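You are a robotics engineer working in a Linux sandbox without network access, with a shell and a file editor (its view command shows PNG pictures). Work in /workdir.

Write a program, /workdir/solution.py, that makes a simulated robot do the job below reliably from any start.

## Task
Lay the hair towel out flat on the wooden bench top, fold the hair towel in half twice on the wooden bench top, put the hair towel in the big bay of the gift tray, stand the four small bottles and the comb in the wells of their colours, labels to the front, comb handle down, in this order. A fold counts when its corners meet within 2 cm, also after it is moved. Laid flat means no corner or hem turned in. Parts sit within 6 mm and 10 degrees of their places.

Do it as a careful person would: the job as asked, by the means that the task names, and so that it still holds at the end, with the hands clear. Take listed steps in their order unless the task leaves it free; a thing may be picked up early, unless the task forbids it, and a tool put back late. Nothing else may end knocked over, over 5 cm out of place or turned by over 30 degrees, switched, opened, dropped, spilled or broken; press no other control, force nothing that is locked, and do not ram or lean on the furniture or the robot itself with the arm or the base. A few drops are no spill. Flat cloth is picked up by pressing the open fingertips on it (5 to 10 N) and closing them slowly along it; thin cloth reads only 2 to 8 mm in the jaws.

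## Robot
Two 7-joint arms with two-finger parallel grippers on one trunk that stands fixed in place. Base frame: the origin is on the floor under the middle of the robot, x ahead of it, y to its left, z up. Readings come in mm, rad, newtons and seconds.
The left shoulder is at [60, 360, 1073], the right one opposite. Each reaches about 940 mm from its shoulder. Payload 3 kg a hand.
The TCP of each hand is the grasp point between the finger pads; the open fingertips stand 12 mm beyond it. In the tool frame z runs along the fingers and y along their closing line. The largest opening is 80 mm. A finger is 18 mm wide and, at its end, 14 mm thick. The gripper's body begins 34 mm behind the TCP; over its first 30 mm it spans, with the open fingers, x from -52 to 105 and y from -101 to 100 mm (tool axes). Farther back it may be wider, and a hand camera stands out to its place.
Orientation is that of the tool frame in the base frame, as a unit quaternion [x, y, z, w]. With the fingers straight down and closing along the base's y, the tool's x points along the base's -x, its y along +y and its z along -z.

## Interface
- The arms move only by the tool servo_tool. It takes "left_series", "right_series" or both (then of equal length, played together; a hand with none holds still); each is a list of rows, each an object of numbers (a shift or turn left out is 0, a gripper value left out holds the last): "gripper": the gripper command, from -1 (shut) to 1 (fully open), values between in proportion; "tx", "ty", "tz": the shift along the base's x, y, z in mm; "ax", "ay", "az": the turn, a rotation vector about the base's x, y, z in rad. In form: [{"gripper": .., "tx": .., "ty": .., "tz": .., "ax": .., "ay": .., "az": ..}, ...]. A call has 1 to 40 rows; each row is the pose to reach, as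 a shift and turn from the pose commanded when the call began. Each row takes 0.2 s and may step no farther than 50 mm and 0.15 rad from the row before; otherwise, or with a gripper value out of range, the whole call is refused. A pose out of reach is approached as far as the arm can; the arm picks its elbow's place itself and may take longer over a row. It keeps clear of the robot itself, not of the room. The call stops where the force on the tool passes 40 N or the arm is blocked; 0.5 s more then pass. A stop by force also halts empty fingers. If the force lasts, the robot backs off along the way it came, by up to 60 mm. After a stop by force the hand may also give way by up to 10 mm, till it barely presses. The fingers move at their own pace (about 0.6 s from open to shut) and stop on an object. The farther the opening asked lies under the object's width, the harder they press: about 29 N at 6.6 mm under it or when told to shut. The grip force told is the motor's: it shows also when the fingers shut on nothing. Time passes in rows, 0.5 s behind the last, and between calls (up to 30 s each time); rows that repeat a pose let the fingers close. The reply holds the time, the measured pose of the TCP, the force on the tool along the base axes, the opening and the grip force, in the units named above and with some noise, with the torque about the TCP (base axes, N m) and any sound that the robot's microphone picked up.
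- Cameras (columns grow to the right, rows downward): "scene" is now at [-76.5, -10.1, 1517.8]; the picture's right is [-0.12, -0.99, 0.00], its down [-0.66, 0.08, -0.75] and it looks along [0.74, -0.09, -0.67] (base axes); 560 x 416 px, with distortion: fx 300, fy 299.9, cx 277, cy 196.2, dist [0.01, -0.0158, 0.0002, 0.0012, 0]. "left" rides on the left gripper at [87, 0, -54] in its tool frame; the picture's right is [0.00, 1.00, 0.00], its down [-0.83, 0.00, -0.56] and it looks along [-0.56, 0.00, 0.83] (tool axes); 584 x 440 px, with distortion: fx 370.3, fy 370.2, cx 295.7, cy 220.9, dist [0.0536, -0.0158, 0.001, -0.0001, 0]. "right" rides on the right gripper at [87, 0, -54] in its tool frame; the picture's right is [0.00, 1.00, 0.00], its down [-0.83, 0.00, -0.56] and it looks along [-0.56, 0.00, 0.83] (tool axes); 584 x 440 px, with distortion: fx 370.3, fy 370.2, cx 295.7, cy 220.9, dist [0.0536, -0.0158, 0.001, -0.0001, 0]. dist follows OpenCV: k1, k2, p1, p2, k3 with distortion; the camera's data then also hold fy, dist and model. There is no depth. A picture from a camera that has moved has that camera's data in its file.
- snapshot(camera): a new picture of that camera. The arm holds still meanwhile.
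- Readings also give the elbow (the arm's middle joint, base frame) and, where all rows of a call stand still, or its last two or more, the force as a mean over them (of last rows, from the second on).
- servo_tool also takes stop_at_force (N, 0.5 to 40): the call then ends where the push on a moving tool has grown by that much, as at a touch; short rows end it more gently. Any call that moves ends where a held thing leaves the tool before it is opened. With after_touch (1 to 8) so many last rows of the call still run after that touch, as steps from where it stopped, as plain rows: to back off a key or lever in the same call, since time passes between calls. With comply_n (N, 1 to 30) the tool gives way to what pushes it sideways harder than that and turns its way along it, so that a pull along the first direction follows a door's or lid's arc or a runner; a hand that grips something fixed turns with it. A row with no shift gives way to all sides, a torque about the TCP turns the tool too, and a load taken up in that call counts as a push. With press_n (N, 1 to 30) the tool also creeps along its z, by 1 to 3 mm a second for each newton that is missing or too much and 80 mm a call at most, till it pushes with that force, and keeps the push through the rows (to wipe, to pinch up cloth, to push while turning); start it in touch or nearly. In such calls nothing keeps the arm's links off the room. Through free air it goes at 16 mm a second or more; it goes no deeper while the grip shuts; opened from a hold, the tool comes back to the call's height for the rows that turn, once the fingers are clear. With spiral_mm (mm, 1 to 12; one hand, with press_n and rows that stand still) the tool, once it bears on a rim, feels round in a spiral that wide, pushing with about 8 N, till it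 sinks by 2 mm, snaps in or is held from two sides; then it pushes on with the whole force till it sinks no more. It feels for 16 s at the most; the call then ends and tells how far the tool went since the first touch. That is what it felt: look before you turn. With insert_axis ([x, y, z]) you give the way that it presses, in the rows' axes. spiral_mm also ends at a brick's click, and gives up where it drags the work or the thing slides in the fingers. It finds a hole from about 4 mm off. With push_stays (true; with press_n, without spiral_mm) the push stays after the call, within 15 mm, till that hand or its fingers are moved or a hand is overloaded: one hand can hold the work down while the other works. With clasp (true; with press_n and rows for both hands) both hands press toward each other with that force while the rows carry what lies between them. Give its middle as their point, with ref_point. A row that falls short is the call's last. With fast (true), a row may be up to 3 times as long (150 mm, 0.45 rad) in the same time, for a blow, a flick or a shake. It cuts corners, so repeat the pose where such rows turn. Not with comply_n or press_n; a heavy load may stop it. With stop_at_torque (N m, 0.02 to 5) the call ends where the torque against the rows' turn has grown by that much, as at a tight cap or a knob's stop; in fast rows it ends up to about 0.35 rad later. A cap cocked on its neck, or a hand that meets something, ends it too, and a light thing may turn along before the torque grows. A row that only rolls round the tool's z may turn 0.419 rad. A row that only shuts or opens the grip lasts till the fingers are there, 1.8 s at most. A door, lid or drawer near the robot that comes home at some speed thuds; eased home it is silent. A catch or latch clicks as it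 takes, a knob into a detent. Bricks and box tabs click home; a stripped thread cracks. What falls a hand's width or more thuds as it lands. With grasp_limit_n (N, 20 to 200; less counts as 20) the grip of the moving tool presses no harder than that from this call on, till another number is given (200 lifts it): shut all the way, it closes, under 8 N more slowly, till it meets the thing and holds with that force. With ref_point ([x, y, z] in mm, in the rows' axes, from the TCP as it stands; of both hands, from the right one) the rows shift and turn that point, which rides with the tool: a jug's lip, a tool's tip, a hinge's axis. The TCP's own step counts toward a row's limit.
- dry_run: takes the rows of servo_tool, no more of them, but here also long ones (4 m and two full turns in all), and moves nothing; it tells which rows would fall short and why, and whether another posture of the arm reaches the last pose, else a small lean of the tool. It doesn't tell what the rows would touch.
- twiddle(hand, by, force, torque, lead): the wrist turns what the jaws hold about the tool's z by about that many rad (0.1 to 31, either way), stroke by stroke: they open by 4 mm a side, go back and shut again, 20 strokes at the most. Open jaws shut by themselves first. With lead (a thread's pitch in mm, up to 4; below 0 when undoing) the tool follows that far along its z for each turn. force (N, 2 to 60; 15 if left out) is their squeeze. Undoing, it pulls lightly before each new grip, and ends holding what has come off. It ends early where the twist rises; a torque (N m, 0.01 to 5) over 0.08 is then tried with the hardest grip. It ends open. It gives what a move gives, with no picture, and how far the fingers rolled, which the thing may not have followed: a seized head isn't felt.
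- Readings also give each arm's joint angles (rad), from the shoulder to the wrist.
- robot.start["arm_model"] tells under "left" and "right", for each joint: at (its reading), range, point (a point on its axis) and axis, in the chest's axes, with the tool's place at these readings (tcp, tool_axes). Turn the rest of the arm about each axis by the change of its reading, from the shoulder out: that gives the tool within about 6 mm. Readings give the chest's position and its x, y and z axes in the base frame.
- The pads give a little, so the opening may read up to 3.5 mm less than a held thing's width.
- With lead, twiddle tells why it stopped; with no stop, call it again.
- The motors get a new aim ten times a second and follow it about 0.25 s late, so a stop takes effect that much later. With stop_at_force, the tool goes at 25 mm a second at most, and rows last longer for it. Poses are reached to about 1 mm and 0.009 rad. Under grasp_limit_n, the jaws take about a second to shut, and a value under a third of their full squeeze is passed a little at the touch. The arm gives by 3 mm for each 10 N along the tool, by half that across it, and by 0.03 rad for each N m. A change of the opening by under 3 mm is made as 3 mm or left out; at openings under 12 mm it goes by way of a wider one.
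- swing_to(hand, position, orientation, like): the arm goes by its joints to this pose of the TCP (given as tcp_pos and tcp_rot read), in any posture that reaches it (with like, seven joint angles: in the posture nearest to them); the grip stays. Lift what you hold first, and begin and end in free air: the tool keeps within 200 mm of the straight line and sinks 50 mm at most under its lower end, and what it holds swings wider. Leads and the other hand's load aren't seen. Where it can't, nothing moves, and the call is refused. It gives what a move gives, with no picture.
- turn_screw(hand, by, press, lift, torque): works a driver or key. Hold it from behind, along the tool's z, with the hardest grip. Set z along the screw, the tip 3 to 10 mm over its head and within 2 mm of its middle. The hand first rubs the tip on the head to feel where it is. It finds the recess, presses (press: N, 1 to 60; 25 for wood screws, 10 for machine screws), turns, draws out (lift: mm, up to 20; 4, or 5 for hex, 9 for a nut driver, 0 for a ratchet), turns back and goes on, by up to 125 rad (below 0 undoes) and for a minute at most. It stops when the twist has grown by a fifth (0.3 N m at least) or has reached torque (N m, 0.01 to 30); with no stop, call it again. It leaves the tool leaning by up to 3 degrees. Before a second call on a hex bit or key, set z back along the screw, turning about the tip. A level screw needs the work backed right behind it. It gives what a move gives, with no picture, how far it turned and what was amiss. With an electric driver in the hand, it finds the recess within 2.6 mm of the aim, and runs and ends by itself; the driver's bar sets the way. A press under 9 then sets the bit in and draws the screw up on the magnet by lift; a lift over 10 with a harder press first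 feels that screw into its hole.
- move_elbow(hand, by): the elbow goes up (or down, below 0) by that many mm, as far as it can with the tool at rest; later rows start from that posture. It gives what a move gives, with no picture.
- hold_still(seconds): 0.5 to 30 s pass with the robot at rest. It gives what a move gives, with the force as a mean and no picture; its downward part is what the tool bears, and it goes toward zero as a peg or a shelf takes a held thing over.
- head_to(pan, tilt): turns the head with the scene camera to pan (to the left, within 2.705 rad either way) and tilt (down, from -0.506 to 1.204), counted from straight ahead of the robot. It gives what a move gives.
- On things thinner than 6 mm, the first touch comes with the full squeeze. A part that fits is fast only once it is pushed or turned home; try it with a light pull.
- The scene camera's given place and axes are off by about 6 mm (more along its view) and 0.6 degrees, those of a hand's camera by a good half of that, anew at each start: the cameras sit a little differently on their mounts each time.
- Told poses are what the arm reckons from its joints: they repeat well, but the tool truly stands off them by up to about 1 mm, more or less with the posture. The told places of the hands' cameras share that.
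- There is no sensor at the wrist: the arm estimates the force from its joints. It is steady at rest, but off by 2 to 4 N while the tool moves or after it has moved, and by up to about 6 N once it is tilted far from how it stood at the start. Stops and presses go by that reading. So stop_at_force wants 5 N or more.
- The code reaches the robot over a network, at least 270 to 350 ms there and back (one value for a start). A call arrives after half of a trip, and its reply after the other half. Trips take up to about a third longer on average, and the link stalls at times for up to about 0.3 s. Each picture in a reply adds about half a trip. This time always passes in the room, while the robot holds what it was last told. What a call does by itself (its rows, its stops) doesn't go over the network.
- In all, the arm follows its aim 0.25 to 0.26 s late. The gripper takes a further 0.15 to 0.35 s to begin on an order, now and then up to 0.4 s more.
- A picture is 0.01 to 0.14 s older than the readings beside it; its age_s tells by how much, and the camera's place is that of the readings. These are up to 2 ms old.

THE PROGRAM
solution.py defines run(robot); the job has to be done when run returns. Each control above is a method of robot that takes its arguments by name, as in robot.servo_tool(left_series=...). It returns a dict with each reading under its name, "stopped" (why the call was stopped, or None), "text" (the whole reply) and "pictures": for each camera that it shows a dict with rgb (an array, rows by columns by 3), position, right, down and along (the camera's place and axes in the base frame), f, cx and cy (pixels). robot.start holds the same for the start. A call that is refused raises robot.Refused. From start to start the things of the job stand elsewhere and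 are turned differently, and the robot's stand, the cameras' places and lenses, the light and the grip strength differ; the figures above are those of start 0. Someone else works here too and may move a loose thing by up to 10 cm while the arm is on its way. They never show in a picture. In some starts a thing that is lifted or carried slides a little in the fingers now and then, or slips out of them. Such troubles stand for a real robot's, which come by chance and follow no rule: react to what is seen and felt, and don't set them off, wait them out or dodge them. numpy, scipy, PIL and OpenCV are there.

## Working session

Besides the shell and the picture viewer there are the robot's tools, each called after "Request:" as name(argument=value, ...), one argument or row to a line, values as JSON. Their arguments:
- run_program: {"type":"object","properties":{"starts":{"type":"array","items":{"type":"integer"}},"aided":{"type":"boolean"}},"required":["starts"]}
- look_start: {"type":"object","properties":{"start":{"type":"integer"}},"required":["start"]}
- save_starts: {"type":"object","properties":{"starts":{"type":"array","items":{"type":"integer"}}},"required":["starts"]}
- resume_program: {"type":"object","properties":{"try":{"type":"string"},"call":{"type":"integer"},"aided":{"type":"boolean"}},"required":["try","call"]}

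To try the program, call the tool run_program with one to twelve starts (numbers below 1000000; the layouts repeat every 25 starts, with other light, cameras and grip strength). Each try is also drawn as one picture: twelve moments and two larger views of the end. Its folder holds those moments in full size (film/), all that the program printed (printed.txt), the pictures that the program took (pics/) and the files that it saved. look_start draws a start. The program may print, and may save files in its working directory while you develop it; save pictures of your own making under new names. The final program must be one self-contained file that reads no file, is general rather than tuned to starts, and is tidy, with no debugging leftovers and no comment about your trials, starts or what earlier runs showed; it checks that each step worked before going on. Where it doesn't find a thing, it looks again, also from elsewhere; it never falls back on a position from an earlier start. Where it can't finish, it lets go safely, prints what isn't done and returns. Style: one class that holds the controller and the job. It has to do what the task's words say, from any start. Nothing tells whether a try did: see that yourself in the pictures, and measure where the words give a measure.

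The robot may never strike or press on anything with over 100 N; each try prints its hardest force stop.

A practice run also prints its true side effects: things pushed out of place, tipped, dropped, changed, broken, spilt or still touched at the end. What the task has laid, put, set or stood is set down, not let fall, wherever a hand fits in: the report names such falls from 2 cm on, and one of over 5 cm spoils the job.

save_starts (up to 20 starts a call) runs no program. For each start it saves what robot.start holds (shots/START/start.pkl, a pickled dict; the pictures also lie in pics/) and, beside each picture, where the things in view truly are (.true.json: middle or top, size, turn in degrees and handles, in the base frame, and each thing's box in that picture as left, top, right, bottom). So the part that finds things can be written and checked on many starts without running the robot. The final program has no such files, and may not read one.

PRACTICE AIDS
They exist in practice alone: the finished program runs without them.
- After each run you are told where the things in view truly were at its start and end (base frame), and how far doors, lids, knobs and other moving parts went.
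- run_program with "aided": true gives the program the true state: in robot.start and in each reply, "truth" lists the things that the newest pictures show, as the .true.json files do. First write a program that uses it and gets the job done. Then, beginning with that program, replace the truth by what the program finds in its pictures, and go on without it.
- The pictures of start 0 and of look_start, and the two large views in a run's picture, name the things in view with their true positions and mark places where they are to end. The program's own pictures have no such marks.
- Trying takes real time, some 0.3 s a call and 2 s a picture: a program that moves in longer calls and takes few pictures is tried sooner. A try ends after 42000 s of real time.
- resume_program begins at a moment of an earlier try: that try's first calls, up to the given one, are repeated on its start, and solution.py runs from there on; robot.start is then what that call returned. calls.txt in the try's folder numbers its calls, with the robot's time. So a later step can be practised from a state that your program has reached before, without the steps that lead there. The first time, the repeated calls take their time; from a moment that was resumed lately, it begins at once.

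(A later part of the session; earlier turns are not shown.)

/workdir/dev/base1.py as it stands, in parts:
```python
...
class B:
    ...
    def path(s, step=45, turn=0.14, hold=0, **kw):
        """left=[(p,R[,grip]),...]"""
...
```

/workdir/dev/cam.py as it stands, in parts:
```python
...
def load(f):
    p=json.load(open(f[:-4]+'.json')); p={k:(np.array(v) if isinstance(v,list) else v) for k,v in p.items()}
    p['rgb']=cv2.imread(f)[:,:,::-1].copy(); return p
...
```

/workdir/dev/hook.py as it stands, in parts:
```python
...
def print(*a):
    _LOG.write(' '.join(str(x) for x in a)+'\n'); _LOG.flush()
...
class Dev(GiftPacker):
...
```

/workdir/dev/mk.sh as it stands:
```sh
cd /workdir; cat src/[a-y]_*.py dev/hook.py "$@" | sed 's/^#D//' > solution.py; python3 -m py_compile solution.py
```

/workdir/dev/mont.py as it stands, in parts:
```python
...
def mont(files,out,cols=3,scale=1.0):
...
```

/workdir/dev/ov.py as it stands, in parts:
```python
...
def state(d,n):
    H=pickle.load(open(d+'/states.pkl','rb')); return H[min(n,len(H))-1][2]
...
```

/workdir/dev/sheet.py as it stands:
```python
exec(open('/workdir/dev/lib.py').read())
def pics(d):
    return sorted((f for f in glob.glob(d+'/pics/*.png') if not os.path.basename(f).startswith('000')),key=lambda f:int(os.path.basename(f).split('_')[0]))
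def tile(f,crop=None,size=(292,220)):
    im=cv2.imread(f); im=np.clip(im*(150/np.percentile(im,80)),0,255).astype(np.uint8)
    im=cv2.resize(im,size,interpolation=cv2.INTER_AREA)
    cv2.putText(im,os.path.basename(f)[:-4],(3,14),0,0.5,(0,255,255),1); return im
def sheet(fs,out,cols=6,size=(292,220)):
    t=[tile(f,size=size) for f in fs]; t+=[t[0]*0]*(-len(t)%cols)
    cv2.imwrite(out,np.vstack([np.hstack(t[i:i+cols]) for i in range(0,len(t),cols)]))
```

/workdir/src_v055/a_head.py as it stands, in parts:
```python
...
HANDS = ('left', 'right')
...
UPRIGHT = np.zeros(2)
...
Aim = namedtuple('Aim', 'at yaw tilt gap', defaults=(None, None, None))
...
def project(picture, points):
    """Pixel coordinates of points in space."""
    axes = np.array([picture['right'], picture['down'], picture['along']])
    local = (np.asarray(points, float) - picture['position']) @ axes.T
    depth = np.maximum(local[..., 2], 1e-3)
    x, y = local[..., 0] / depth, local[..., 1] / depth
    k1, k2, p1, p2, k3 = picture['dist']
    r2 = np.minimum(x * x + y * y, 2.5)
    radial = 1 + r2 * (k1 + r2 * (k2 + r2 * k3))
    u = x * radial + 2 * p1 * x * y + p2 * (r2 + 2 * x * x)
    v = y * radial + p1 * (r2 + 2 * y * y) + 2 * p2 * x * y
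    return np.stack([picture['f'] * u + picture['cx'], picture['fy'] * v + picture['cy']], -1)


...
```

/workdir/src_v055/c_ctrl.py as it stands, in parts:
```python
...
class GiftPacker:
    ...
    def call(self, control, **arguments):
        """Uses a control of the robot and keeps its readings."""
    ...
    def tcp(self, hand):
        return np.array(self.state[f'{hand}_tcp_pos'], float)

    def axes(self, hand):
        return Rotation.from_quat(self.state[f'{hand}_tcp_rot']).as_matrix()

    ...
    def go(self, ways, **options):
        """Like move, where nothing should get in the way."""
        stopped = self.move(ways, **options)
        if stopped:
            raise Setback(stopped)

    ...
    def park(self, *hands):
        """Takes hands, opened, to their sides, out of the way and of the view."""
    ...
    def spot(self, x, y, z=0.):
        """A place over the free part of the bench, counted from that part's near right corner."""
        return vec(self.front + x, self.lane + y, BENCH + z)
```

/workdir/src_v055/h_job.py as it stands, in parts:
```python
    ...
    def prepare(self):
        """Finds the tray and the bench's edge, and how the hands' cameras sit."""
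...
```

```bash
cd /workdir && cp release_056.py solution.py && cat runs/057_start1007/log.txt | cut -c1-220; head -3 runs/057_start1007/calls.txt; sed -n '698,708p' runs/057_start1007/calls.txt
```

```text
start t 1993.3 tcp [613.2 173.8 890.3] F [1.2, -0.6, 2.6] w 80.0 tilt [-0.2  0. ] yaw -90 q [-0.517, 0.543, 0.873, 2.063, -0.585, 0.801, -0.859]
down t 1994.9 tcp [614.7 173.9 807. ] F [-0.2, -0.4, 9.3] w 52.1 tilt [0. 0.] yaw -90 q [-0.405, 0.709, 0.724, 2.03, -0.749, 0.686, -0.763]
 press 7 t 1996.7 tcp [614.1 173.8 808.2] F [1.5, -1.1, 7.6] w 51.8 tilt [0. 0.] yaw -90 q [-0.407, 0.705, 0.726, 2.035, -0.747, 0.686, -0.761]
 press 7 t 1998.5 tcp [614.  173.7 808.5] F [2.1, -1.8, 8.5] w 52.1 tilt [0. 0.] yaw -90 q [-0.407, 0.703, 0.726, 2.035, -0.745, 0.686, -0.763]
up t 1999.8 tcp [612.1 174.9 878.3] F [0.9, -1.7, 2.2] w 52.1 tilt [-0.2  0. ] yaw -90 q [-0.501, 0.56, 0.85, 2.07, -0.606, 0.778, -0.845]
still t 2001.6 tcp [612.1 174.6 878.3] F [0.7, -1.2, 2.9] w 52.1 tilt [-0.2  0. ] yaw -90 q [-0.501, 0.562, 0.85, 2.068, -0.606, 0.78, -0.846]
down t 2002.8 tcp [614.3 173.3 807.7] F [0.4, -1.7, 9.8] w 52.1 tilt [ 0.5 -0.2] yaw -90 q [-0.389, 0.695, 0.707, 2.039, -0.737, 0.667, -0.764]
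 press 9 t 2004.7 tcp [614.2 173.4 807.7] F [1.2, -1.4, 9.8] w 52.1 tilt [ 0.5 -0.2] yaw -90 q [-0.389, 0.693, 0.707, 2.042, -0.737, 0.665, -0.764]
 press 9 t 2006.5 tcp [614.2 173.4 807.9] F [0.2, -1.3, 9.6] w 52.1 tilt [ 0.5 -0.2] yaw -90 q [-0.389, 0.693, 0.707, 2.04, -0.735, 0.667, -0.764]
up t 2007.8 tcp [612.9 174.5 878.2] F [-0.2, -0.6, 3.0] w 52.1 tilt [-0.4  0.1] yaw -90 q [-0.483, 0.553, 0.833, 2.065, -0.586, 0.78, -0.857]
still t 2009.6 tcp [612.7 174.  878.4] F [0.1, -1.0, 3.1] w 52.1 tilt [-0.4  0.1] yaw -90 q [-0.482, 0.555, 0.833, 2.063, -0.586, 0.782, -0.857]
down t 2010.8 tcp [613.6 173.5 807.3] F [0.2, -1.2, 9.9] w 51.8 tilt [0.2 0. ] yaw -90 q [-0.375, 0.688, 0.693, 2.04, -0.717, 0.665, -0.775]
 press 11 t 2012.7 tcp [613.6 173.5 807. ] F [-0.4, 0.3, 11.1] w 51.8 tilt [ 0.2 -0.1] yaw -90 q [-0.375, 0.688, 0.693, 2.042, -0.717, 0.663, -0.777]
 press 11 t 2014.5 tcp [613.6 173.5 807. ] F [-0.4, 0.3, 11.1] w 51.8 tilt [ 0.2 -0.1] yaw -90 q [-0.375, 0.688, 0.693, 2.042, -0.717, 0.663, -0.777]
up t 2015.7 tcp [612.  173.7 877.7] F [2.5, 0.6, 2.6] w 52.1 tilt [-0.2  0.1] yaw -90 q [-0.466, 0.545, 0.815, 2.07, -0.574, 0.768, -0.864]
still t 2017.5 tcp [612.3 173.7 877.9] F [2.2, 0.5, 3.6] w 52.1 tilt [-0.1  0.1] yaw -90 q [-0.466, 0.545, 0.815, 2.068, -0.574, 0.768, -0.864]
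down t 2018.8 tcp [614.2 173.9 807. ] F [-1.9, -0.5, 12.4] w 52.1 tilt [-0.2  0. ] yaw -90 q [-0.361, 0.684, 0.677, 2.037, -0.698, 0.665, -0.791]
 press 13 t 2020.6 tcp [613.9 173.9 806.7] F [-1.4, -1.2, 12.9] w 52.1 tilt [0. 0.] yaw -90 q [-0.361, 0.682, 0.677, 2.039, -0.698, 0.66, -0.789]
 press 13 t 2022.5 tcp [613.9 173.9 806.7] F [-1.4, -1.2, 13.0] w 52.1 tilt [0. 0.] yaw -90 q [-0.361, 0.682, 0.677, 2.039, -0.698, 0.661, -0.789]
up t 2023.7 tcp [612.9 174.7 874.6] F [0.7, -0.4, 3.5] w 52.1 tilt [-0.2  0.1] yaw -90 q [-0.449, 0.541, 0.792, 2.07, -0.565, 0.759, -0.871]
still t 2025.5 tcp [612.7 174.1 875.3] F [0.4, -0.6, 2.6] w 52.1 tilt [-0.1  0.1] yaw -90 q [-0.449, 0.543, 0.792, 2.068, -0.564, 0.759, -0.871]
z 64 t 2027.0 tcp [613.1 173.7 843.7] F [0.3, -1.1, 4.1] w 52.1 tilt [-0.2  0.1] yaw -90 q [-0.401, 0.602, 0.735, 2.059, -0.621, 0.712, -0.834]
z 24 t 2028.4 tcp [613.8 173.4 807.8] F [0.6, -1.5, 10.9] w 52.1 tilt [ 0.6 -0.1] yaw -90 q [-0.349, 0.672, 0.663, 2.047, -0.689, 0.646, -0.792]
z 22 t 2029.8 tcp [614.  173.4 805.7] F [0.0, -1.2, 18.2] w 51.8 tilt [ 0.2 -0.2] yaw -90 q [-0.347, 0.677, 0.661, 2.042, -0.688, 0.648, -0.798]
z 20 t 2031.3 tcp [614.1 173.5 804.4] F [-1.2, 0.0, 28.8] w 51.8 tilt [ 0.4 -0.2] yaw -90 q [-0.346, 0.681, 0.658, 2.042, -0.689, 0.642, -0.796]
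z 19 t 2032.7 tcp [614.2 173.2 803.9] F [-3.1, 1.8, 37.4] w 51.8 tilt [ 0.2 -0. ] yaw -90 q [-0.34, 0.682, 0.656, 2.037, -0.689, 0.649, -0.796]
   #26 stopped stopped in row 2 (left hand): the force on the tool passed its limit at 48 N (the readings are from after the 
1 3.3 s servo_tool
2 4.8 s head_to
3 5.1 s snapshot
698 1985.9 s servo_tool
699 1988.9 s servo_tool
700 1989.2 s snapshot
701 1992.9 s servo_tool
702 1993.3 s snapshot
703 1994.9 s servo_tool
704 1996.7 s servo_tool
705 1998.5 s servo_tool
706 1999.8 s servo_tool
707 2001.6 s hold_still
708 2002.8 s servo_tool
```

```bash
cd /workdir && cat > dev/p2.py <<'E'
def run(robot):
    j=Dev(robot); j.prepare()
    F=lambda h: -np.dot(j.state[h+'_ft_force'],j.axes(h)[:,2])
    for h,x,y,yaws in (('left',100,500,(-90,0,-150,30)),('left',230,480,(-90,0)),('right',25,60,(90,)),):
        if h=='right': j.park('left')
        for yaw in yaws:
            at=j.spot(x,y,24); tilt=UPRIGHT
            try:
                j.go({h:Aim(at+(0,0,86),yaw,tilt,80.)},rest=1); f0=F(h)
                j.go({h:Aim(at+(0,0,40),yaw,tilt,52.)},rest=2); f1=F(h)
                j.go({h:Aim(at,yaw,tilt,52.)}); f2=F(h); z2=j.tcp(h)[2]
                gaps=[52.]*5+list(np.linspace(52,14.,6)[1:])+[0.]*4
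                j.call('servo_tool',**{h+'_series':[{'gripper':g/40-1} for g in gaps]},press_n=7.,grasp_limit_n=60.); f3=F(h); z3=j.tcp(h)[2]
                j.go({h:Aim(at+(0,0,40),yaw,tilt,52.)},rest=2); f4=F(h)
                j.go({h:Aim(at,yaw,tilt,52.)})
                out=[]
                for k in range(3):
                    j.call('servo_tool',**{h+'_series':[{'gripper':.3}]*3},press_n=7.); out.append('%.1f/%.1f'%(j.tcp(h)[2]-792,F(h)))
                j.go({h:Aim(at+(0,0,110),yaw,tilt,80.)})
                print('P',h,x,yaw,'free %.1f %.1f %.1f (up %.1f) z %.1f -> pinch %.1f/%.1f'%(f0,f1,f2,f4,z2-792,z3-792,f3),'steps',*out)
            except Setback as e: print('P',h,x,yaw,e)
    j.park(*HANDS)
E
sh dev/mk.sh dev/p2.py
```

```text
(no output)
```

Request:
run_program(
  starts=[1007,1003,1009,1000,1002,1011],
  aided=true,
)

```text
start 1007: the program ran to its end; ended at 190 s after 91 calls; force stops 0; side effects: none; picture: runs/058_start1007/film.png
truly, at the start (base frame, mm): hair towel middle [720.0, 80.0, 810.0], its own corners [[822.0, 130.0, 783.0], [700.0, 52.0, 783.0], [613.0, 145.0, 783.0], [844.0, 68.0, 787.0]], 19% lying open; wooden bench top top [770.0, -150.0, 780.0], turned -90.0 degrees; big bay of the gift tray top [667.0, -240.0, 784.0], turned -90.0 degrees; mini shampoo middle [641.0, -613.0, 798.0], turned 2.0 degrees; mini conditioner middle [624.0, -493.0, 841.0], turned -105.0 degrees; hair oil middle [734.0, -442.0, 821.0], turned -175.0 degrees; hair serum middle [564.0, -512.0, 833.0], turned -90.0 degrees; comb middle [564.0, -456.0, 855.0], turned -90.0 degrees; kit board middle [596.0, -452.0, 795.0], turned -90.0 degrees; gift tray middle [705.0, -240.0, 798.0], turned -90.0 degrees
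truly, at the end (base frame, mm): hair towel middle [720.0, 80.0, 810.0], its own corners [[822.0, 130.0, 783.0], [700.0, 52.0, 783.0], [613.0, 145.0, 783.0], [844.0, 68.0, 787.0]], 19% lying open; wooden bench top top [770.0, -150.0, 780.0], turned -90.0 degrees; big bay of the gift tray top [667.0, -240.0, 784.0], turned -90.0 degrees; mini shampoo middle [641.0, -613.0, 798.0], turned 2.0 degrees; mini conditioner middle [624.0, -493.0, 841.0], turned -105.0 degrees; hair oil middle [734.0, -442.0, 821.0], turned -175.0 degrees; hair serum middle [564.0, -512.0, 833.0], turned -90.0 degrees; comb middle [564.0, -456.0, 855.0], turned -90.0 degrees; kit board middle [596.0, -452.0, 795.0], turned -90.0 degrees
truly, parts that move: flip lid turns from 0 (shut) to 165 (open) degrees: 0 at the start, 0 to 0 on the way, 0 at the end

start 1003: the program ran to its end; ended at 192 s after 91 calls; force stops 1, the hardest at 40 N; side effects: none; picture: runs/058_start1003/film.png
truly, at the start (base frame, mm): hair towel middle [704.0, 199.0, 810.0], its own corners [[798.0, 265.0, 783.0], [688.0, 172.0, 784.0], [593.0, 249.0, 783.0], [826.0, 199.0, 788.0]], 19% lying open; wooden bench top top [770.0, -50.0, 780.0], turned -90.0 degrees; big bay of the gift tray top [667.0, -140.0, 784.0], turned -90.0 degrees; mini shampoo middle [726.0, -377.0, 833.0], turned 123.0 degrees; mini conditioner middle [628.0, -395.0, 841.0], turned -105.0 degrees; hair oil middle [562.0, -492.0, 821.0], turned -17.0 degrees; hair serum middle [568.0, -415.0, 833.0], turned -90.0 degrees; comb middle [568.0, -359.0, 855.0], turned -90.0 degrees; kit board middle [600.0, -355.0, 795.0], turned -90.0 degrees; gift tray middle [705.0, -140.0, 798.0], turned -90.0 degrees
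truly, at the end (base frame, mm): hair towel middle [704.0, 199.0, 810.0], its own corners [[798.0, 265.0, 783.0], [688.0, 172.0, 784.0], [593.0, 249.0, 783.0], [826.0, 199.0, 788.0]], 19% lying open; wooden bench top top [770.0, -50.0, 780.0], turned -90.0 degrees; big bay of the gift tray top [667.0, -140.0, 784.0], turned -90.0 degrees; mini shampoo middle [726.0, -377.0, 833.0], turned 123.0 degrees; mini conditioner middle [628.0, -395.0, 841.0], turned -105.0 degrees; hair oil middle [562.0, -492.0, 821.0], turned -17.0 degrees; hair serum middle [568.0, -415.0, 833.0], turned -90.0 degrees; comb middle [568.0, -359.0, 855.0], turned -90.0 degrees; kit board middle [600.0, -355.0, 795.0], turned -90.0 degrees
truly, parts that move: flip lid turns from 0 (shut) to 165 (open) degrees: 0 at the start, 0 to 0 on the way, 0 at the end

start 1009: the program ran to its end; ended at 190 s after 91 calls; force stops 2, the hardest at 40 N; side effects: none; picture: runs/058_start1009/film.png
truly, at the start (base frame, mm): hair towel middle [693.0, 22.0, 809.0], its own corners [[798.0, 66.0, 783.0], [670.0, -3.0, 783.0], [585.0, 88.0, 784.0], [820.0, 14.0, 786.0]], 19% lying open; wooden bench top top [770.0, -200.0, 780.0], turned -90.0 degrees; big bay of the gift tray top [667.0, -290.0, 784.0], turned -90.0 degrees; mini shampoo middle [757.0, -608.0, 833.0], turned -112.0 degrees; mini conditioner middle [628.0, -545.0, 841.0], turned -105.0 degrees; hair oil middle [697.0, -524.0, 821.0], turned 74.0 degrees; hair serum middle [568.0, -565.0, 833.0], turned -90.0 degrees; comb middle [568.0, -509.0, 855.0], turned -90.0 degrees; kit board middle [600.0, -505.0, 795.0], turned -90.0 degrees; gift tray middle [705.0, -290.0, 798.0], turned -90.0 degrees
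truly, at the end (base frame, mm): hair towel middle [693.0, 22.0, 809.0], its own corners [[798.0, 66.0, 783.0], [670.0, -3.0, 783.0], [585.0, 88.0, 784.0], [820.0, 14.0, 786.0]], 19% lying open; wooden bench top top [770.0, -200.0, 780.0], turned -90.0 degrees; big bay of the gift tray top [667.0, -290.0, 784.0], turned -90.0 degrees; mini shampoo middle [757.0, -608.0, 833.0], turned -112.0 degrees; mini conditioner middle [628.0, -545.0, 841.0], turned -105.0 degrees; hair oil middle [697.0, -524.0, 821.0], turned 74.0 degrees; hair serum middle [568.0, -565.0, 833.0], turned -90.0 degrees; comb middle [568.0, -509.0, 855.0], turned -90.0 degrees; kit board middle [600.0, -505.0, 795.0], turned -90.0 degrees
truly, parts that move: flip lid turns from 0 (shut) to 165 (open) degrees: 0 at the start, 0 to 0 on the way, 0 at the end; flip lid turns from 0 (shut) to 165 (open) degrees: 0 at the start, 0 to 0 on the way, 0 at the end; flip lid turns from 0 (shut) to 165 (open) degrees: 0 at the start, 0 to 0 on the way, 0 at the end

start 1000: the program ran to its end; ended at 194 s after 91 calls; force stops 0; side effects: none; picture: runs/058_start1000/film.png
truly, at the start (base frame, mm): hair towel middle [697.0, -17.0, 808.0], its own corners [[811.0, -5.0, 783.0], [679.0, -41.0, 783.0], [643.0, 95.0, 783.0], [702.0, -101.0, 783.0]], 21% lying open; wooden bench top top [770.0, -250.0, 780.0], turned -90.0 degrees; big bay of the gift tray top [667.0, -340.0, 784.0], turned -90.0 degrees; mini shampoo middle [574.0, -681.0, 833.0], turned 14.0 degrees; mini conditioner middle [628.0, -595.0, 841.0], turned -105.0 degrees; hair oil middle [719.0, -581.0, 821.0], turned 129.0 degrees; hair serum middle [568.0, -615.0, 833.0], turned -90.0 degrees;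 comb middle [568.0, -559.0, 855.0], turned -90.0 degrees; kit board middle [600.0, -555.0, 795.0], turned -90.0 degrees
truly, at the end (base frame, mm): hair towel middle [697.0, -17.0, 808.0], its own corners [[811.0, -5.0, 783.0], [679.0, -41.0, 783.0], [643.0, 95.0, 783.0], [702.0, -101.0, 783.0]], 21% lying open; wooden bench top top [770.0, -250.0, 780.0], turned -90.0 degrees; big bay of the gift tray top [667.0, -340.0, 784.0], turned -90.0 degrees; mini shampoo middle [574.0, -681.0, 833.0], turned 14.0 degrees; mini conditioner middle [628.0, -595.0, 841.0], turned -105.0 degrees; hair oil middle [719.0, -581.0, 821.0], turned 129.0 degrees; hair serum middle [568.0, -615.0, 833.0], turned -90.0 degrees; comb middle [568.0, -559.0, 855.0], turned -90.0 degrees; kit board middle [600.0, -555.0, 795.0], turned -90.0 degrees
truly, parts that move: flip lid turns from 0 (shut) to 165 (open) degrees: 0 at the start, 0 to 0 on the way, 0 at the end

start 1002: the program ran to its end; ended at 191 s after 91 calls; force stops 0; side effects: none; picture: runs/058_start1002/film.png
truly, at the start (base frame, mm): hair towel middle [710.0, 88.0, 809.0], its own corners [[823.0, 117.0, 783.0], [687.0, 71.0, 784.0], [616.0, 183.0, 784.0], [710.0, 5.0, 783.0]], 20% lying open; wooden bench top top [770.0, -150.0, 780.0], turned -90.0 degrees; big bay of the gift tray top [667.0, -240.0, 784.0], turned -90.0 degrees; mini shampoo middle [697.0, -482.0, 833.0], turned 106.0 degrees; mini conditioner middle [628.0, -495.0, 841.0], turned -105.0 degrees; hair oil middle [697.0, -386.0, 821.0], turned -82.0 degrees; hair serum middle [568.0, -515.0, 833.0], turned -90.0 degrees; comb middle [568.0, -459.0, 855.0], turned -90.0 degrees; kit board middle [600.0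, -455.0, 795.0], turned -90.0 degrees; gift tray middle [705.0, -240.0, 798.0], turned -90.0 degrees
truly, at the end (base frame, mm): hair towel middle [710.0, 88.0, 809.0], its own corners [[823.0, 117.0, 783.0], [687.0, 71.0, 784.0], [616.0, 183.0, 784.0], [710.0, 5.0, 783.0]], 20% lying open; wooden bench top top [770.0, -150.0, 780.0], turned -90.0 degrees; big bay of the gift tray top [667.0, -240.0, 784.0], turned -90.0 degrees; mini shampoo middle [697.0, -482.0, 833.0], turned 106.0 degrees; mini conditioner middle [628.0, -495.0, 841.0], turned -105.0 degrees; hair oil middle [697.0, -386.0, 821.0], turned -82.0 degrees; hair serum middle [568.0, -515.0, 833.0], turned -90.0 degrees; comb middle [568.0, -459.0, 855.0], turned -90.0 degrees; kit board middle [600.0, -455.0, 795.0], turned -90.0 degrees
truly, parts that move: flip lid turns from 0 (shut) to 165 (open) degrees: 0 at the start, 0 to 0 on the way, 0 at the end; flip lid turns from 0 (shut) to 165 (open) degrees: 0 at the start, 0 to 0 on the way, 0 at the end; flip lid turns from 0 (shut) to 165 (open) degrees: 0 at the start, 0 to 0 on the way, 0 at the end

start 1011: the program ran to its end; ended at 196 s after 95 calls; force stops 2, the hardest at 40 N; side effects: none; picture: runs/058_start1011/film.png
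truly, at the start (base frame, mm): hair towel middle [707.0, 35.0, 810.0], its own corners [[792.0, 109.0, 783.0], [692.0, 6.0, 785.0], [581.0, 74.0, 783.0], [835.0, 66.0, 797.0]], 19% lying open; wooden bench top top [770.0, -250.0, 780.0], turned -90.0 degrees; big bay of the gift tray top [667.0, -340.0, 784.0], turned -90.0 degrees; mini shampoo middle [538.0, -685.0, 833.0], turned 69.0 degrees; mini conditioner middle [628.0, -595.0, 841.0], turned -105.0 degrees; hair oil middle [749.0, -615.0, 821.0], turned 132.0 degrees; hair serum middle [568.0, -615.0, 833.0], turned -90.0 degrees; comb middle [568.0, -559.0, 855.0], turned -90.0 degrees
truly, at the end (base frame, mm): hair towel middle [707.0, 35.0, 810.0], its own corners [[792.0, 109.0, 783.0], [692.0, 6.0, 785.0], [581.0, 74.0, 783.0], [835.0, 66.0, 797.0]], 19% lying open; wooden bench top top [770.0, -250.0, 780.0], turned -90.0 degrees; big bay of the gift tray top [667.0, -340.0, 784.0], turned -90.0 degrees; mini shampoo middle [538.0, -685.0, 833.0], turned 69.0 degrees; mini conditioner middle [628.0, -595.0, 841.0], turned -105.0 degrees; hair oil middle [749.0, -615.0, 821.0], turned 132.0 degrees; hair serum middle [568.0, -615.0, 833.0], turned -90.0 degrees; comb middle [568.0, -559.0, 855.0], turned -90.0 degrees; kit board middle [600.0, -555.0, 795.0], turned -90.0 degrees
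truly, parts that move: flip lid turns from 0 (shut) to 165 (open) degrees: 0 at the start, 0 to 0 on the way, 0 at the end
```

```bash
cd /workdir && cp release_056.py solution.py; for d in runs/058*; do echo $d; grep '^P' $d/log.txt; done
```

```text
runs/058_start1000
P left 100 -90 free 0.7 0.8 1.3 (up -0.6) z 12.6 -> pinch 0.4/6.8 steps 7.9/2.0 3.9/1.4 0.3/3.9
P left 100 0 free 1.1 0.4 0.5 (up 0.4) z 12.6 -> pinch 0.5/7.8 steps 3.6/0.1 0.4/10.4 0.4/7.8
P left 100 -150 free 0.2 1.3 0.4 (up -0.4) z 13.0 -> pinch 0.5/7.6 steps 5.4/2.1 1.0/1.9 0.6/4.8
P left 100 30 free 0.7 0.8 0.9 (up 0.8) z 12.2 -> pinch 0.4/8.9 steps 5.5/0.8 0.4/4.3 0.4/7.5
P left 230 -90 free -0.2 0.7 -0.3 (up 0.4) z 12.0 -> pinch 0.1/7.9 steps 5.6/1.1 0.4/3.9 0.4/7.3
P left 230 0 free 1.0 -0.9 -0.4 (up 0.1) z 12.0 -> pinch 0.4/7.6 steps 7.6/1.3 2.8/0.8 0.4/7.4
P right 25 90 free -0.0 -1.7 -0.1 (up -1.6) z 12.5 -> pinch 0.4/8.4 steps 3.0/0.5 0.3/4.9 0.2/7.4
runs/058_start1002
P left 100 -90 free 0.6 0.7 0.6 (up -0.7) z 11.2 -> pinch 0.3/6.9 steps 5.0/0.3 0.1/3.6 0.1/6.6
P left 100 0 free 0.3 2.4 -0.3 (up -1.4) z 12.6 -> pinch 0.1/6.8 steps 2.3/1.7 0.3/6.2 0.2/6.1
P left 100 -150 free 0.8 1.4 1.5 (up 1.8) z 13.0 -> pinch 0.2/7.2 steps 7.6/1.4 2.7/1.4 0.2/4.0
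P left 100 30 free 1.5 -1.3 1.5 (up -0.5) z 13.2 -> pinch 0.2/6.1 steps 4.7/1.0 0.1/7.1 0.1/6.1
P left 230 -90 free 0.6 0.5 1.2 (up -0.5) z 12.3 -> pinch 0.1/7.9 steps 5.0/2.2 0.9/3.1 0.1/6.2
P left 230 0 free 0.6 1.9 0.6 (up 0.3) z 12.4 -> pinch 0.2/5.2 steps 6.7/-0.1 0.1/3.9 0.1/7.4
P right 25 90 free 0.2 -0.1 0.2 (up -0.4) z 13.2 -> pinch 0.4/8.2 steps 6.5/1.2 0.5/2.3 0.3/8.2
runs/058_start1003
P left 100 -90 free -1.8 -1.2 -1.8 (up -0.5) z 12.4 -> pinch 0.0/7.6 steps 3.4/0.6 0.1/8.1 0.1/8.1
P left 100 0 free -1.4 -1.3 -1.1 (up -0.8) z 11.8 -> pinch 0.3/8.0 steps 2.4/-1.3 0.3/7.2 0.3/7.5
P left 100 -150 free -1.5 -1.0 -0.9 (up -1.2) z 12.2 -> pinch 0.1/7.5 steps 3.2/-1.7 0.1/11.1 0.2/6.7
P left 100 30 free -0.2 -0.5 -1.2 (up -0.7) z 12.0 -> pinch 0.2/7.5 steps 1.8/-0.7 0.0/7.1 0.0/7.1
P left 230 -90 free -0.6 -1.1 -0.5 (up -1.1) z 11.0 -> pinch 0.0/6.0 steps 3.2/-1.4 0.0/9.8 0.0/6.2
P left 230 0 free 0.3 -1.1 -0.1 (up -0.3) z 11.3 -> pinch 0.0/1.4 steps 2.0/0.1 0.0/7.4 0.0/7.5
P right 25 90 free -0.2 0.1 -0.4 (up 0.3) z 12.1 -> pinch 0.5/8.2 steps 3.5/0.8 0.4/7.2 0.4/7.1
runs/058_start1007
P left 100 -90 free 2.1 1.8 1.5 (up 1.5) z 12.6 -> pinch 0.3/6.1 steps 7.9/1.1 3.3/1.5 0.4/5.1
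P left 100 0 free 1.3 1.0 2.9 (up 0.7) z 12.6 -> pinch 0.3/4.6 steps 7.8/1.5 3.2/2.0 0.3/5.1
P left 100 -150 free 1.3 2.2 0.6 (up 2.5) z 11.5 -> pinch 0.2/7.0 steps 7.7/2.6 4.2/2.0 0.5/2.2
P left 100 30 free 1.3 2.2 0.6 (up 0.9) z 12.3 -> pinch 0.4/6.2 steps 8.0/1.8 3.5/2.2 0.3/3.7
P left 230 -90 free 0.9 1.1 3.4 (up 0.6) z 11.7 -> pinch 0.2/5.2 steps 8.1/1.6 3.3/0.9 0.3/6.5
P left 230 0 free 3.0 0.6 2.2 (up 1.5) z 11.7 -> pinch 0.5/7.5 steps 7.9/0.9 2.1/1.2 0.7/4.9
P right 25 90 free -0.5 0.2 1.1 (up 1.1) z 12.5 -> pinch 0.3/8.3 steps 6.8/1.6 2.5/2.1 0.4/5.5
runs/058_start1009
P left 100 -90 free 0.5 1.7 -0.4 (up -0.7) z 11.3 -> pinch 0.5/5.6 steps 2.7/0.1 0.5/9.1 0.5/6.4
P left 100 0 free 0.5 0.4 0.0 (up -1.5) z 11.6 -> pinch 0.5/-0.8 steps 6.8/2.0 2.4/1.3 0.4/5.5
P left 100 -150 free 0.6 1.8 1.6 (up -1.1) z 11.2 -> pinch 0.5/7.8 steps 3.5/0.6 0.7/6.8 0.7/7.1
P left 100 30 free -0.4 -0.3 -0.7 (up 0.1) z 11.9 -> pinch 0.6/-1.6 steps 2.8/0.2 0.5/8.4 0.5/6.4
P left 230 -90 free 1.0 1.6 -0.4 (up -0.2) z 12.3 -> pinch 0.5/7.1 steps 7.2/1.5 2.3/1.4 0.4/5.6
P left 230 0 free 0.3 0.9 -0.8 (up -0.4) z 11.5 -> pinch 0.4/7.6 steps 1.9/1.1 0.5/7.9 0.4/7.3
P right 25 90 free -0.6 -0.9 -1.9 (up -3.6) z 12.0 -> pinch 0.1/6.0 steps 1.5/-1.8 -0.1/7.6 -0.1/7.6
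runs/058_start1011
P left 100 -90 free -0.6 -0.2 -0.1 (up 0.3) z 12.5 -> pinch 0.4/6.4 steps 4.0/0.4 0.3/6.6 0.3/6.6
P left 100 0 free -0.5 -0.1 0.3 (up 0.1) z 13.2 -> pinch 0.4/6.2 steps 2.1/-1.4 0.4/9.9 0.5/5.5
P left 100 -150 free -0.3 -0.5 1.1 (up -1.1) z 12.5 -> pinch 0.4/0.7 steps 2.4/-0.6 0.2/9.4 0.2/7.4
P left 100 30 free -1.2 -0.2 -0.3 (up 0.7) z 12.8 -> pinch 0.2/6.4 steps 3.8/0.7 0.3/8.2 0.3/5.8
P left 230 -90 free -1.2 -0.3 -0.8 (up -0.5) z 11.8 -> pinch 0.4/6.9 steps 3.0/-0.0 0.5/7.2 0.5/6.8
P left 230 0 free 0.2 -0.3 1.4 (up -0.2) z 14.3 -> pinch 0.4/7.3 steps 2.9/-0.2 0.3/9.5 0.3/5.9
P right 25 90 free -1.4 0.3 -0.9 (up -0.7) z 12.2 -> pinch 0.6/-0.6 steps 4.7/0.1 0.4/7.7 0.4/7.7
```

```bash
cd /workdir && python3 - <<'E'
exec(open('/workdir/dev/sheet.py').read())
n=lambda f:int(os.path.basename(f).split('_')[0])
tiles=[]
for d in sorted(glob.glob('runs/056_*')):
    fs=pics(d); J=[json.load(open(f[:-4]+'.json')) for f in fs]
    # strip views: a left+right pair in a row followed by a single right picture looking along +y
    for i in range(2,len(fs)):
        a,b,c=J[i-2:i+1]
        if 'left' in fs[i-2] and 'right' in fs[i-1] and 'right' in fs[i] and abs(a['position'][2]-984)<15 and c['position'][2]>1040 and c['along'][1]>0.3:
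            row=[]
            for f,box in zip(fs[i-2:i+1],((130,40,470,250),(130,40,470,250),(170,110,420,360))):
                im=cv2.imread(f); im=np.clip(im*(150/np.percentile(im,80)),0,255).astype(np.uint8)[box[1]:box[3],box[0]:box[2]]
                im=cv2.resize(im,(int(im.shape[1]*170/im.shape[0]),170),interpolation=cv2.INTER_AREA); row.append(im)
            t=np.hstack(row); nxt='kept' if 'right' in fs[i+1] else 'REDO'
            cv2.putText(t,'%s #%d %s'%(d[-4:],n(fs[i]),nxt),(3,14),0,0.55,(0,255,255),2); tiles.append((nxt,t))
print(len(tiles))
mont([t for k,t in tiles if k=='REDO'],'pics/s.png',2)
mont([t for k,t in tiles if k!='REDO'],'pics/s2.png',2)
E
```

```text
25
```

View /workdir/pics/s.png

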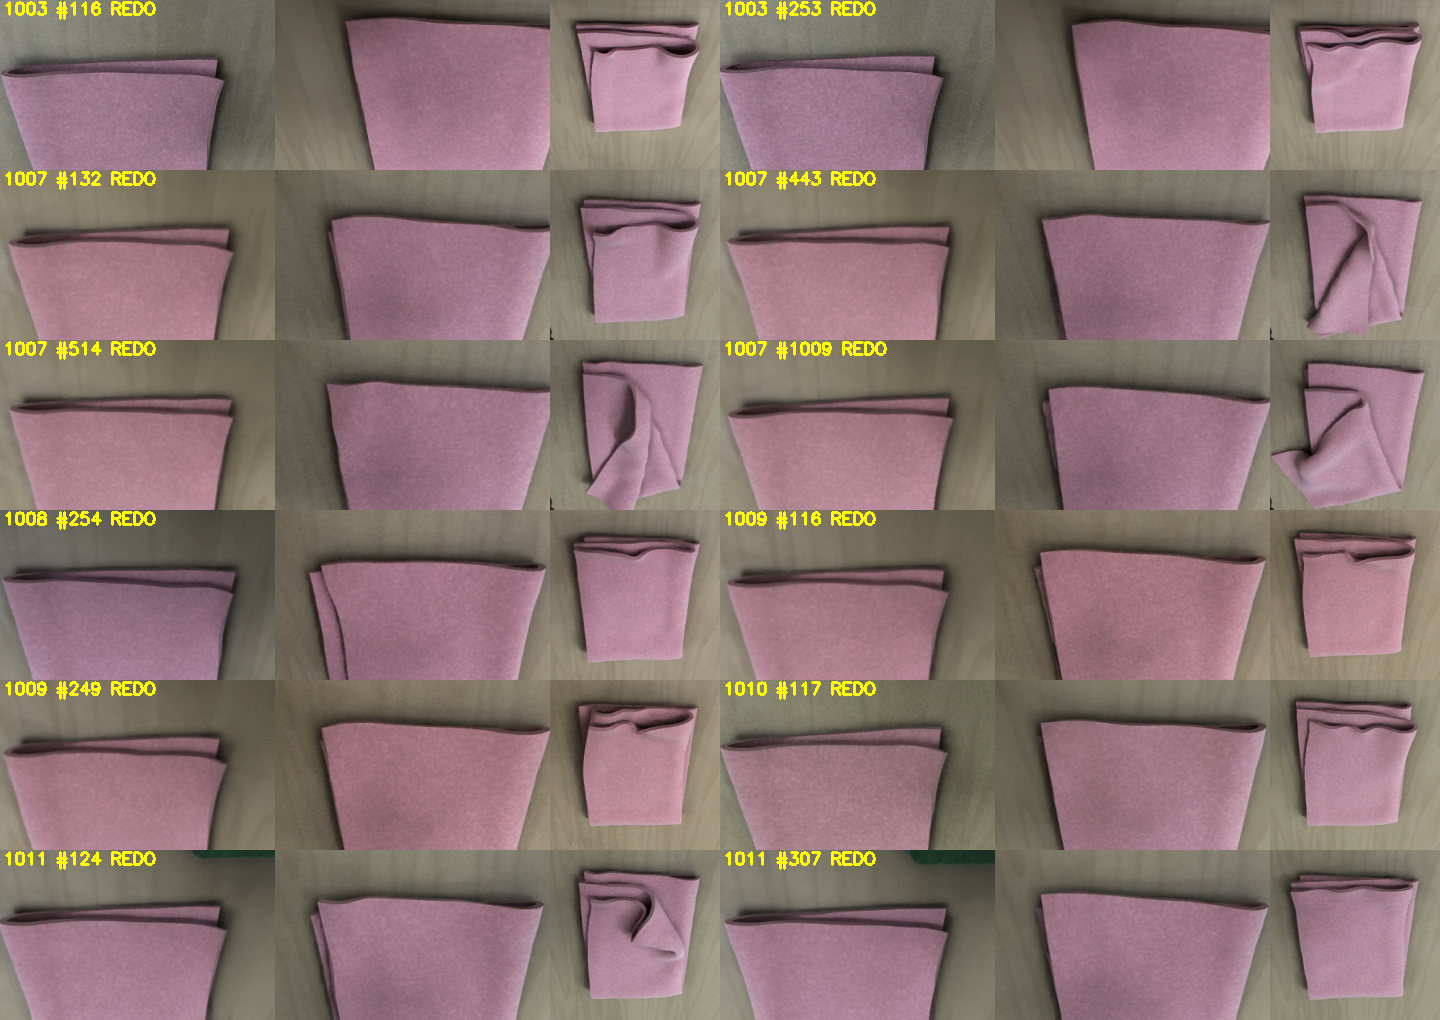

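View /workdir/pics/s2.png

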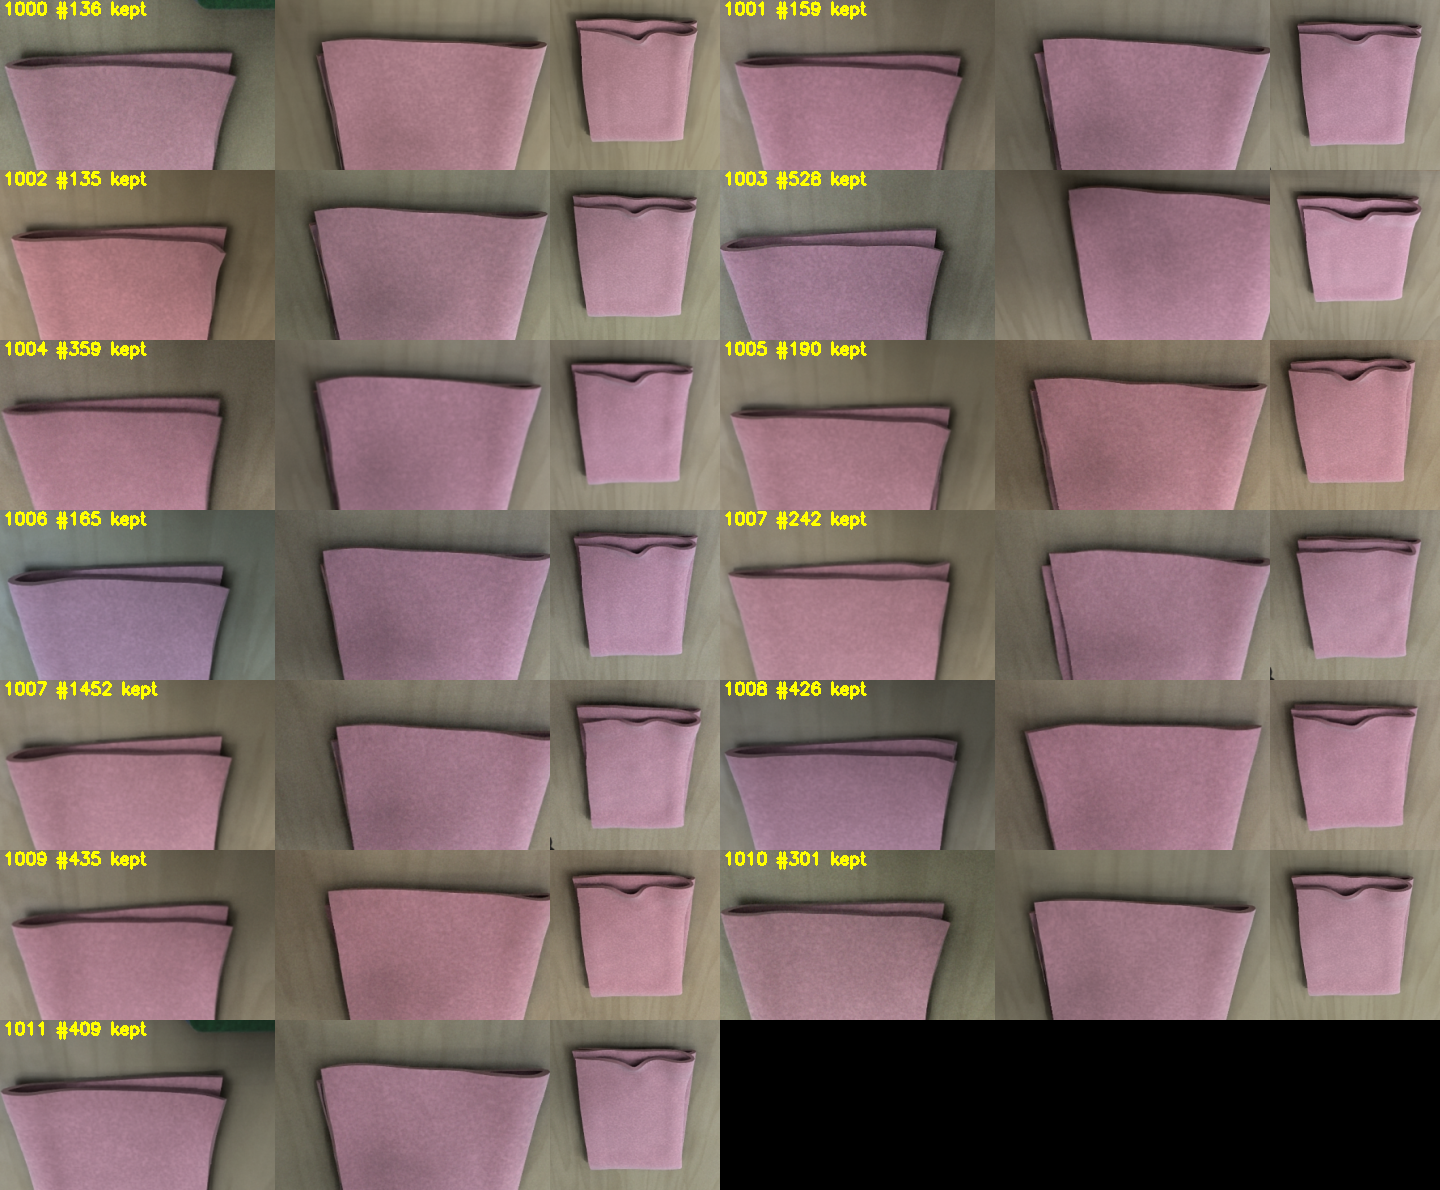

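```bash
cd /workdir && cat dev/r4.py dev/sub.py; grep -n "def pinch" -A16 src/d_towel.py; grep -n "def gap" -B3 -A3 src/c_ctrl.py; grep -n "unit(" src/d_towel.py src/a_head.py src/e_fold.py src/f_bay.py | cut -c1-170; for d in runs/050*; do grep -h -B3 'fold_twice' $d/log.txt | grep -E 'pinch|turn_over' | cut -c1-150 | tr '\n' ' ' | sed 's/\(#[0-9]* t[0-9]* pinch\)/\n\1/g' | sed -E 's/\| \[\[.*turn_over/ .. /' | cut -c1-200; echo; done
```

```text
def rel(j):
    c=np.array(j.seen['hair towel']['own_corners']); return max(norm(p[:2]-q[:2]) for p in c for q in c)
def run(robot):
    j=Dev(robot)
    for t in robot.start.get('truth',[]): j.seen[t['name']]=t
    j.glance_at_tray(); j.calibrate('right'); j.measure_tray(); j.park('right'); j.calibrate('left')
    for k in range(3):
        r=''
        try:
            t0=j.state['t']; f=j.lay_flat(); r+='lay %.0fs'%(j.state['t']-t0)
            p,_=j.find_packet(j.fold_twice(j.fold_once(*f))); r+=' fold %.0f'%rel(j)
            p=j.bring_to_edge(p); r+=' edge %.0f'%rel(j)
            p=j.lay_in_bay(p); r+=' laid %.0f %s'%(rel(j),(np.array(j.seen['hair towel']['centre'])-placed(j.tray,BAY))[:2].astype(int))
            j.settle_in_bay(p); r+=' end %.0f %s'%(rel(j),(np.array(j.seen['hair towel']['centre'])-placed(j.tray,BAY))[:2].astype(int))
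        except Setback as e: r+=' FAILED %s'%e
        print('RES n%d'%j.n,r)
    j.dump(); j.put_down()
def sub(path, *pairs):
    path='/workdir/src/'+path
    s=open(path).read()
    for a,b in pairs:
        assert s.count(a)==1,(path,a,s.count(a))
        s=s.replace(a,b)
    open(path,'w').write(s)
60:    def pinch(self, pinches):
61-        """Presses the open fingertips on the cloth, shuts them slowly along it and lifts it a little."""
62-        self.go({hand: [aim._replace(at=aim.at + (0, 0, 40)), aim] for hand, (aim, _, _) in pinches.items()})
63-        series = {}
64-        for hand, (aim, cloth, drift) in pinches.items():
65-            gaps = [aim.gap] * 5 + list(np.linspace(aim.gap, 14., int((aim.gap - 14) / 7) + 1)[1:]) + [0.] * 4
66-            series[f'{hand}_series'] = [{'gripper': gap / 40. - 1, 'tx': drift[0] * (aim.gap - gap) / 2,
67-                                         'ty': drift[1] * (aim.gap - gap) / 2} for gap in gaps]
68-            self.cloth[hand] = wrap(heading(cloth) - aim.yaw)
69-        if self.call('servo_tool', **series, press_n=7., grasp_limit_n=60.)['stopped']:
70-            self.call('servo_tool', **{key: [{'gripper': -1.}] * 4 for key in series}, press_n=7.)
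71-        self.go({hand: self.shifted(hand, vec(*(12 * pinch.cloth), 45)) for hand, pinch in pinches.items()}, step=25.)
72-        self.check_hold(*pinches)
73-
74-    def check_hold(self, *hands):
75-        for hand in hands:
76-            if not 1.2 < self.gap(hand) < 30:
41-    def tilt(self, hand):
42-        return yaw_and_tilt(hand, self.axes(hand))[1]
43-
44:    def gap(self, hand):
45-        return self.state[f'{hand}_width']
46-
47-    def move(self, ways, step=45., swing=8., rest=0, **options):
src/d_towel.py:183:            if (first.flaw < 8 and 0.45 < first.into @ unit(hem) < 0.9 and other.into @ hem < 0
src/d_towel.py:216:        self.take({'right': point_towards(ring, unit(free - held))}, self.corner_pinch)
src/a_head.py:102:def unit(v):
src/a_head.py:127:    return Rotation.from_rotvec(unit(axis) * np.radians(angle)).as_matrix()
src/a_head.py:156:    outward = unit((at - SHOULDER[hand])[:2])
src/a_head.py:258:        into = unit(sides[0] + sides[1])
src/a_head.py:275:    along = unit(end - start)
src/a_head.py:333:    into = unit(unit(before - tip) + unit(after - tip)) if angle < 140 else -away
src/e_fold.py:39:        along = unit(far['left'].tip - far['right'].tip)
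src/e_fold.py:59:        along = unit(tips['left'] - tips['right'])
src/f_bay.py:20:        places = packet.middle + np.arange(0, 60, 3)[:, None] * unit(SHOULDER[hand][:2] - packet.middle)

#83 t225 pinch  -> None | w 9.8 80.0  ..   -> None | w 80.0 80.0 | [[848, 3, 789], [845, 9, 799], [828, 29, 812], [850, 10, 785]] 0.27 MAX 32.8 
#300 t891 pinch  -> None | w 6.6 80.0  ..   -> None | w 80.0 80.0 | [[851, 9, 797], [849, 5, 790], [848, 13, 783], [844, 15, 808]] 0.27 MAX 11.2 
#565 t1713 pinch  -> None | w 7.0 80.0  ..   -> None | w 80.0 80.0 | [[850, 4, 797], [849, 0, 791], [848, 6, 783], [847, 11, 806]] 0.26 MAX 11.2 
#718 t2177 pinch  -> None | w 6.6 79.6  ..   -> None | w 80.0 79.6 | [[850, 14, 804], [857, 14, 783], [851, 6, 788], [853, 5, 799]] 0.27 MAX 10.0 


#88 t230 pinch  -> None | w 7.0 79.9  ..   -> None | w 79.5 79.9 | [[842, -46, 783], [835, -50, 803], [839, -57, 793], [839, -55, 788]] 0.27 MAX 11.4 


#83 t225 pinch  -> None | w 7.3 79.9  ..   -> None | w 79.9 79.9 | [[844, -61, 788], [851, -59, 796], [845, -54, 803], [850, -52, 784]] 0.27 MAX 10.8 


#90 t258 pinch  -> None | w 6.6 79.8  ..   -> None | w 80.0 79.8 | [[846, -59, 788], [853, -56, 797], [849, -52, 804], [851, -49, 784]] 0.27 MAX 11.2 


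#138 t386 pinch  -> None | w 6.7 79.9  ..   -> None | w 79.5 79.9 | [[839, -60, 788], [845, -59, 796], [838, -53, 804], [844, -50, 783]] 0.26 MAX 11.2 


#83 t223 pinch  -> None | w 6.2 79.9  ..   -> None | w 80.1 79.9 | [[837, -61, 788], [837, -63, 795], [826, -50, 810], [843, -52, 785]] 0.27 MAX 17.1 
#177 t484 pinch  -> None | w 6.6 80.1  ..   -> None | w 80.1 80.1 | [[848, -49, 783], [842, -54, 802], [845, -59, 796], [844, -58, 790]] 0.26 MAX 10.4 


#239 t703 pinch  -> None | w 4.4 80.0  ..   -> None | w 79.6 80.0 | [[916, 104, 783], [844, -58, 784], [837, -64, 789], [843, -29, 799]] 0.35 
#305 t885 pinch  -> None | w 7.1 79.6  ..   -> None | w 80.0 79.6 | [[845, -56, 783], [843, -56, 803], [846, -61, 796], [844, -63, 790]] 0.26 MAX 7.1 


#83 t219 pinch  -> None | w 6.1 80.0  ..   -> None | w 79.8 80.0 | [[845, -43, 788], [842, -45, 796], [825, -25, 812], [849, -34, 784]] 0.26 MAX 26.9 
#445 t1320 pinch  -> None | w 6.9 80.0  ..   -> None | w 80.0 80.0 | [[847, -42, 797], [845, -45, 787], [848, -36, 783], [840, -36, 807]] 0.26 MAX 10.3 


#97 t252 pinch  -> None | w 6.6 79.8  ..   -> None | w 80.1 79.8 | [[836, -63, 788], [842, -66, 797], [842, -58, 801], [843, -55, 784]] 0.27 MAX 11.0 


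#83 t215 pinch  -> None | w 10.4 80.0  ..   -> None | w 79.8 80.0 | [[843, -68, 788], [846, -62, 797], [831, -37, 808], [849, -57, 784]] 0.27 MAX 33.2 
#236 t678 pinch  -> None | w 7.2 80.0  ..   -> None | w 80.0 80.0 | [[849, -53, 805], [852, -52, 783], [847, -62, 788], [852, -62, 798]] 0.26 MAX 11.2 


#106 t280 pinch  -> None | w 7.2 80.0  ..   -> None | w 80.0 80.0 | [[854, -49, 803], [856, -50, 783], [849, -59, 788], [857, -59, 797]] 0.27 MAX 11.4 
#287 t805 pinch  -> None | w 7.2 80.0  ..   -> None | w 80.0 80.0 | [[850, -59, 788], [855, -58, 794], [853, -49, 803], [843, -49, 783]] 0.26 MAX 15.0 


#106 t288 pinch  -> None | w 6.5 79.9  ..   -> None | w 79.9 79.9 | [[857, -51, 807], [862, -51, 783], [857, -60, 787], [860, -65, 799]] 0.27 MAX 14.3 
```

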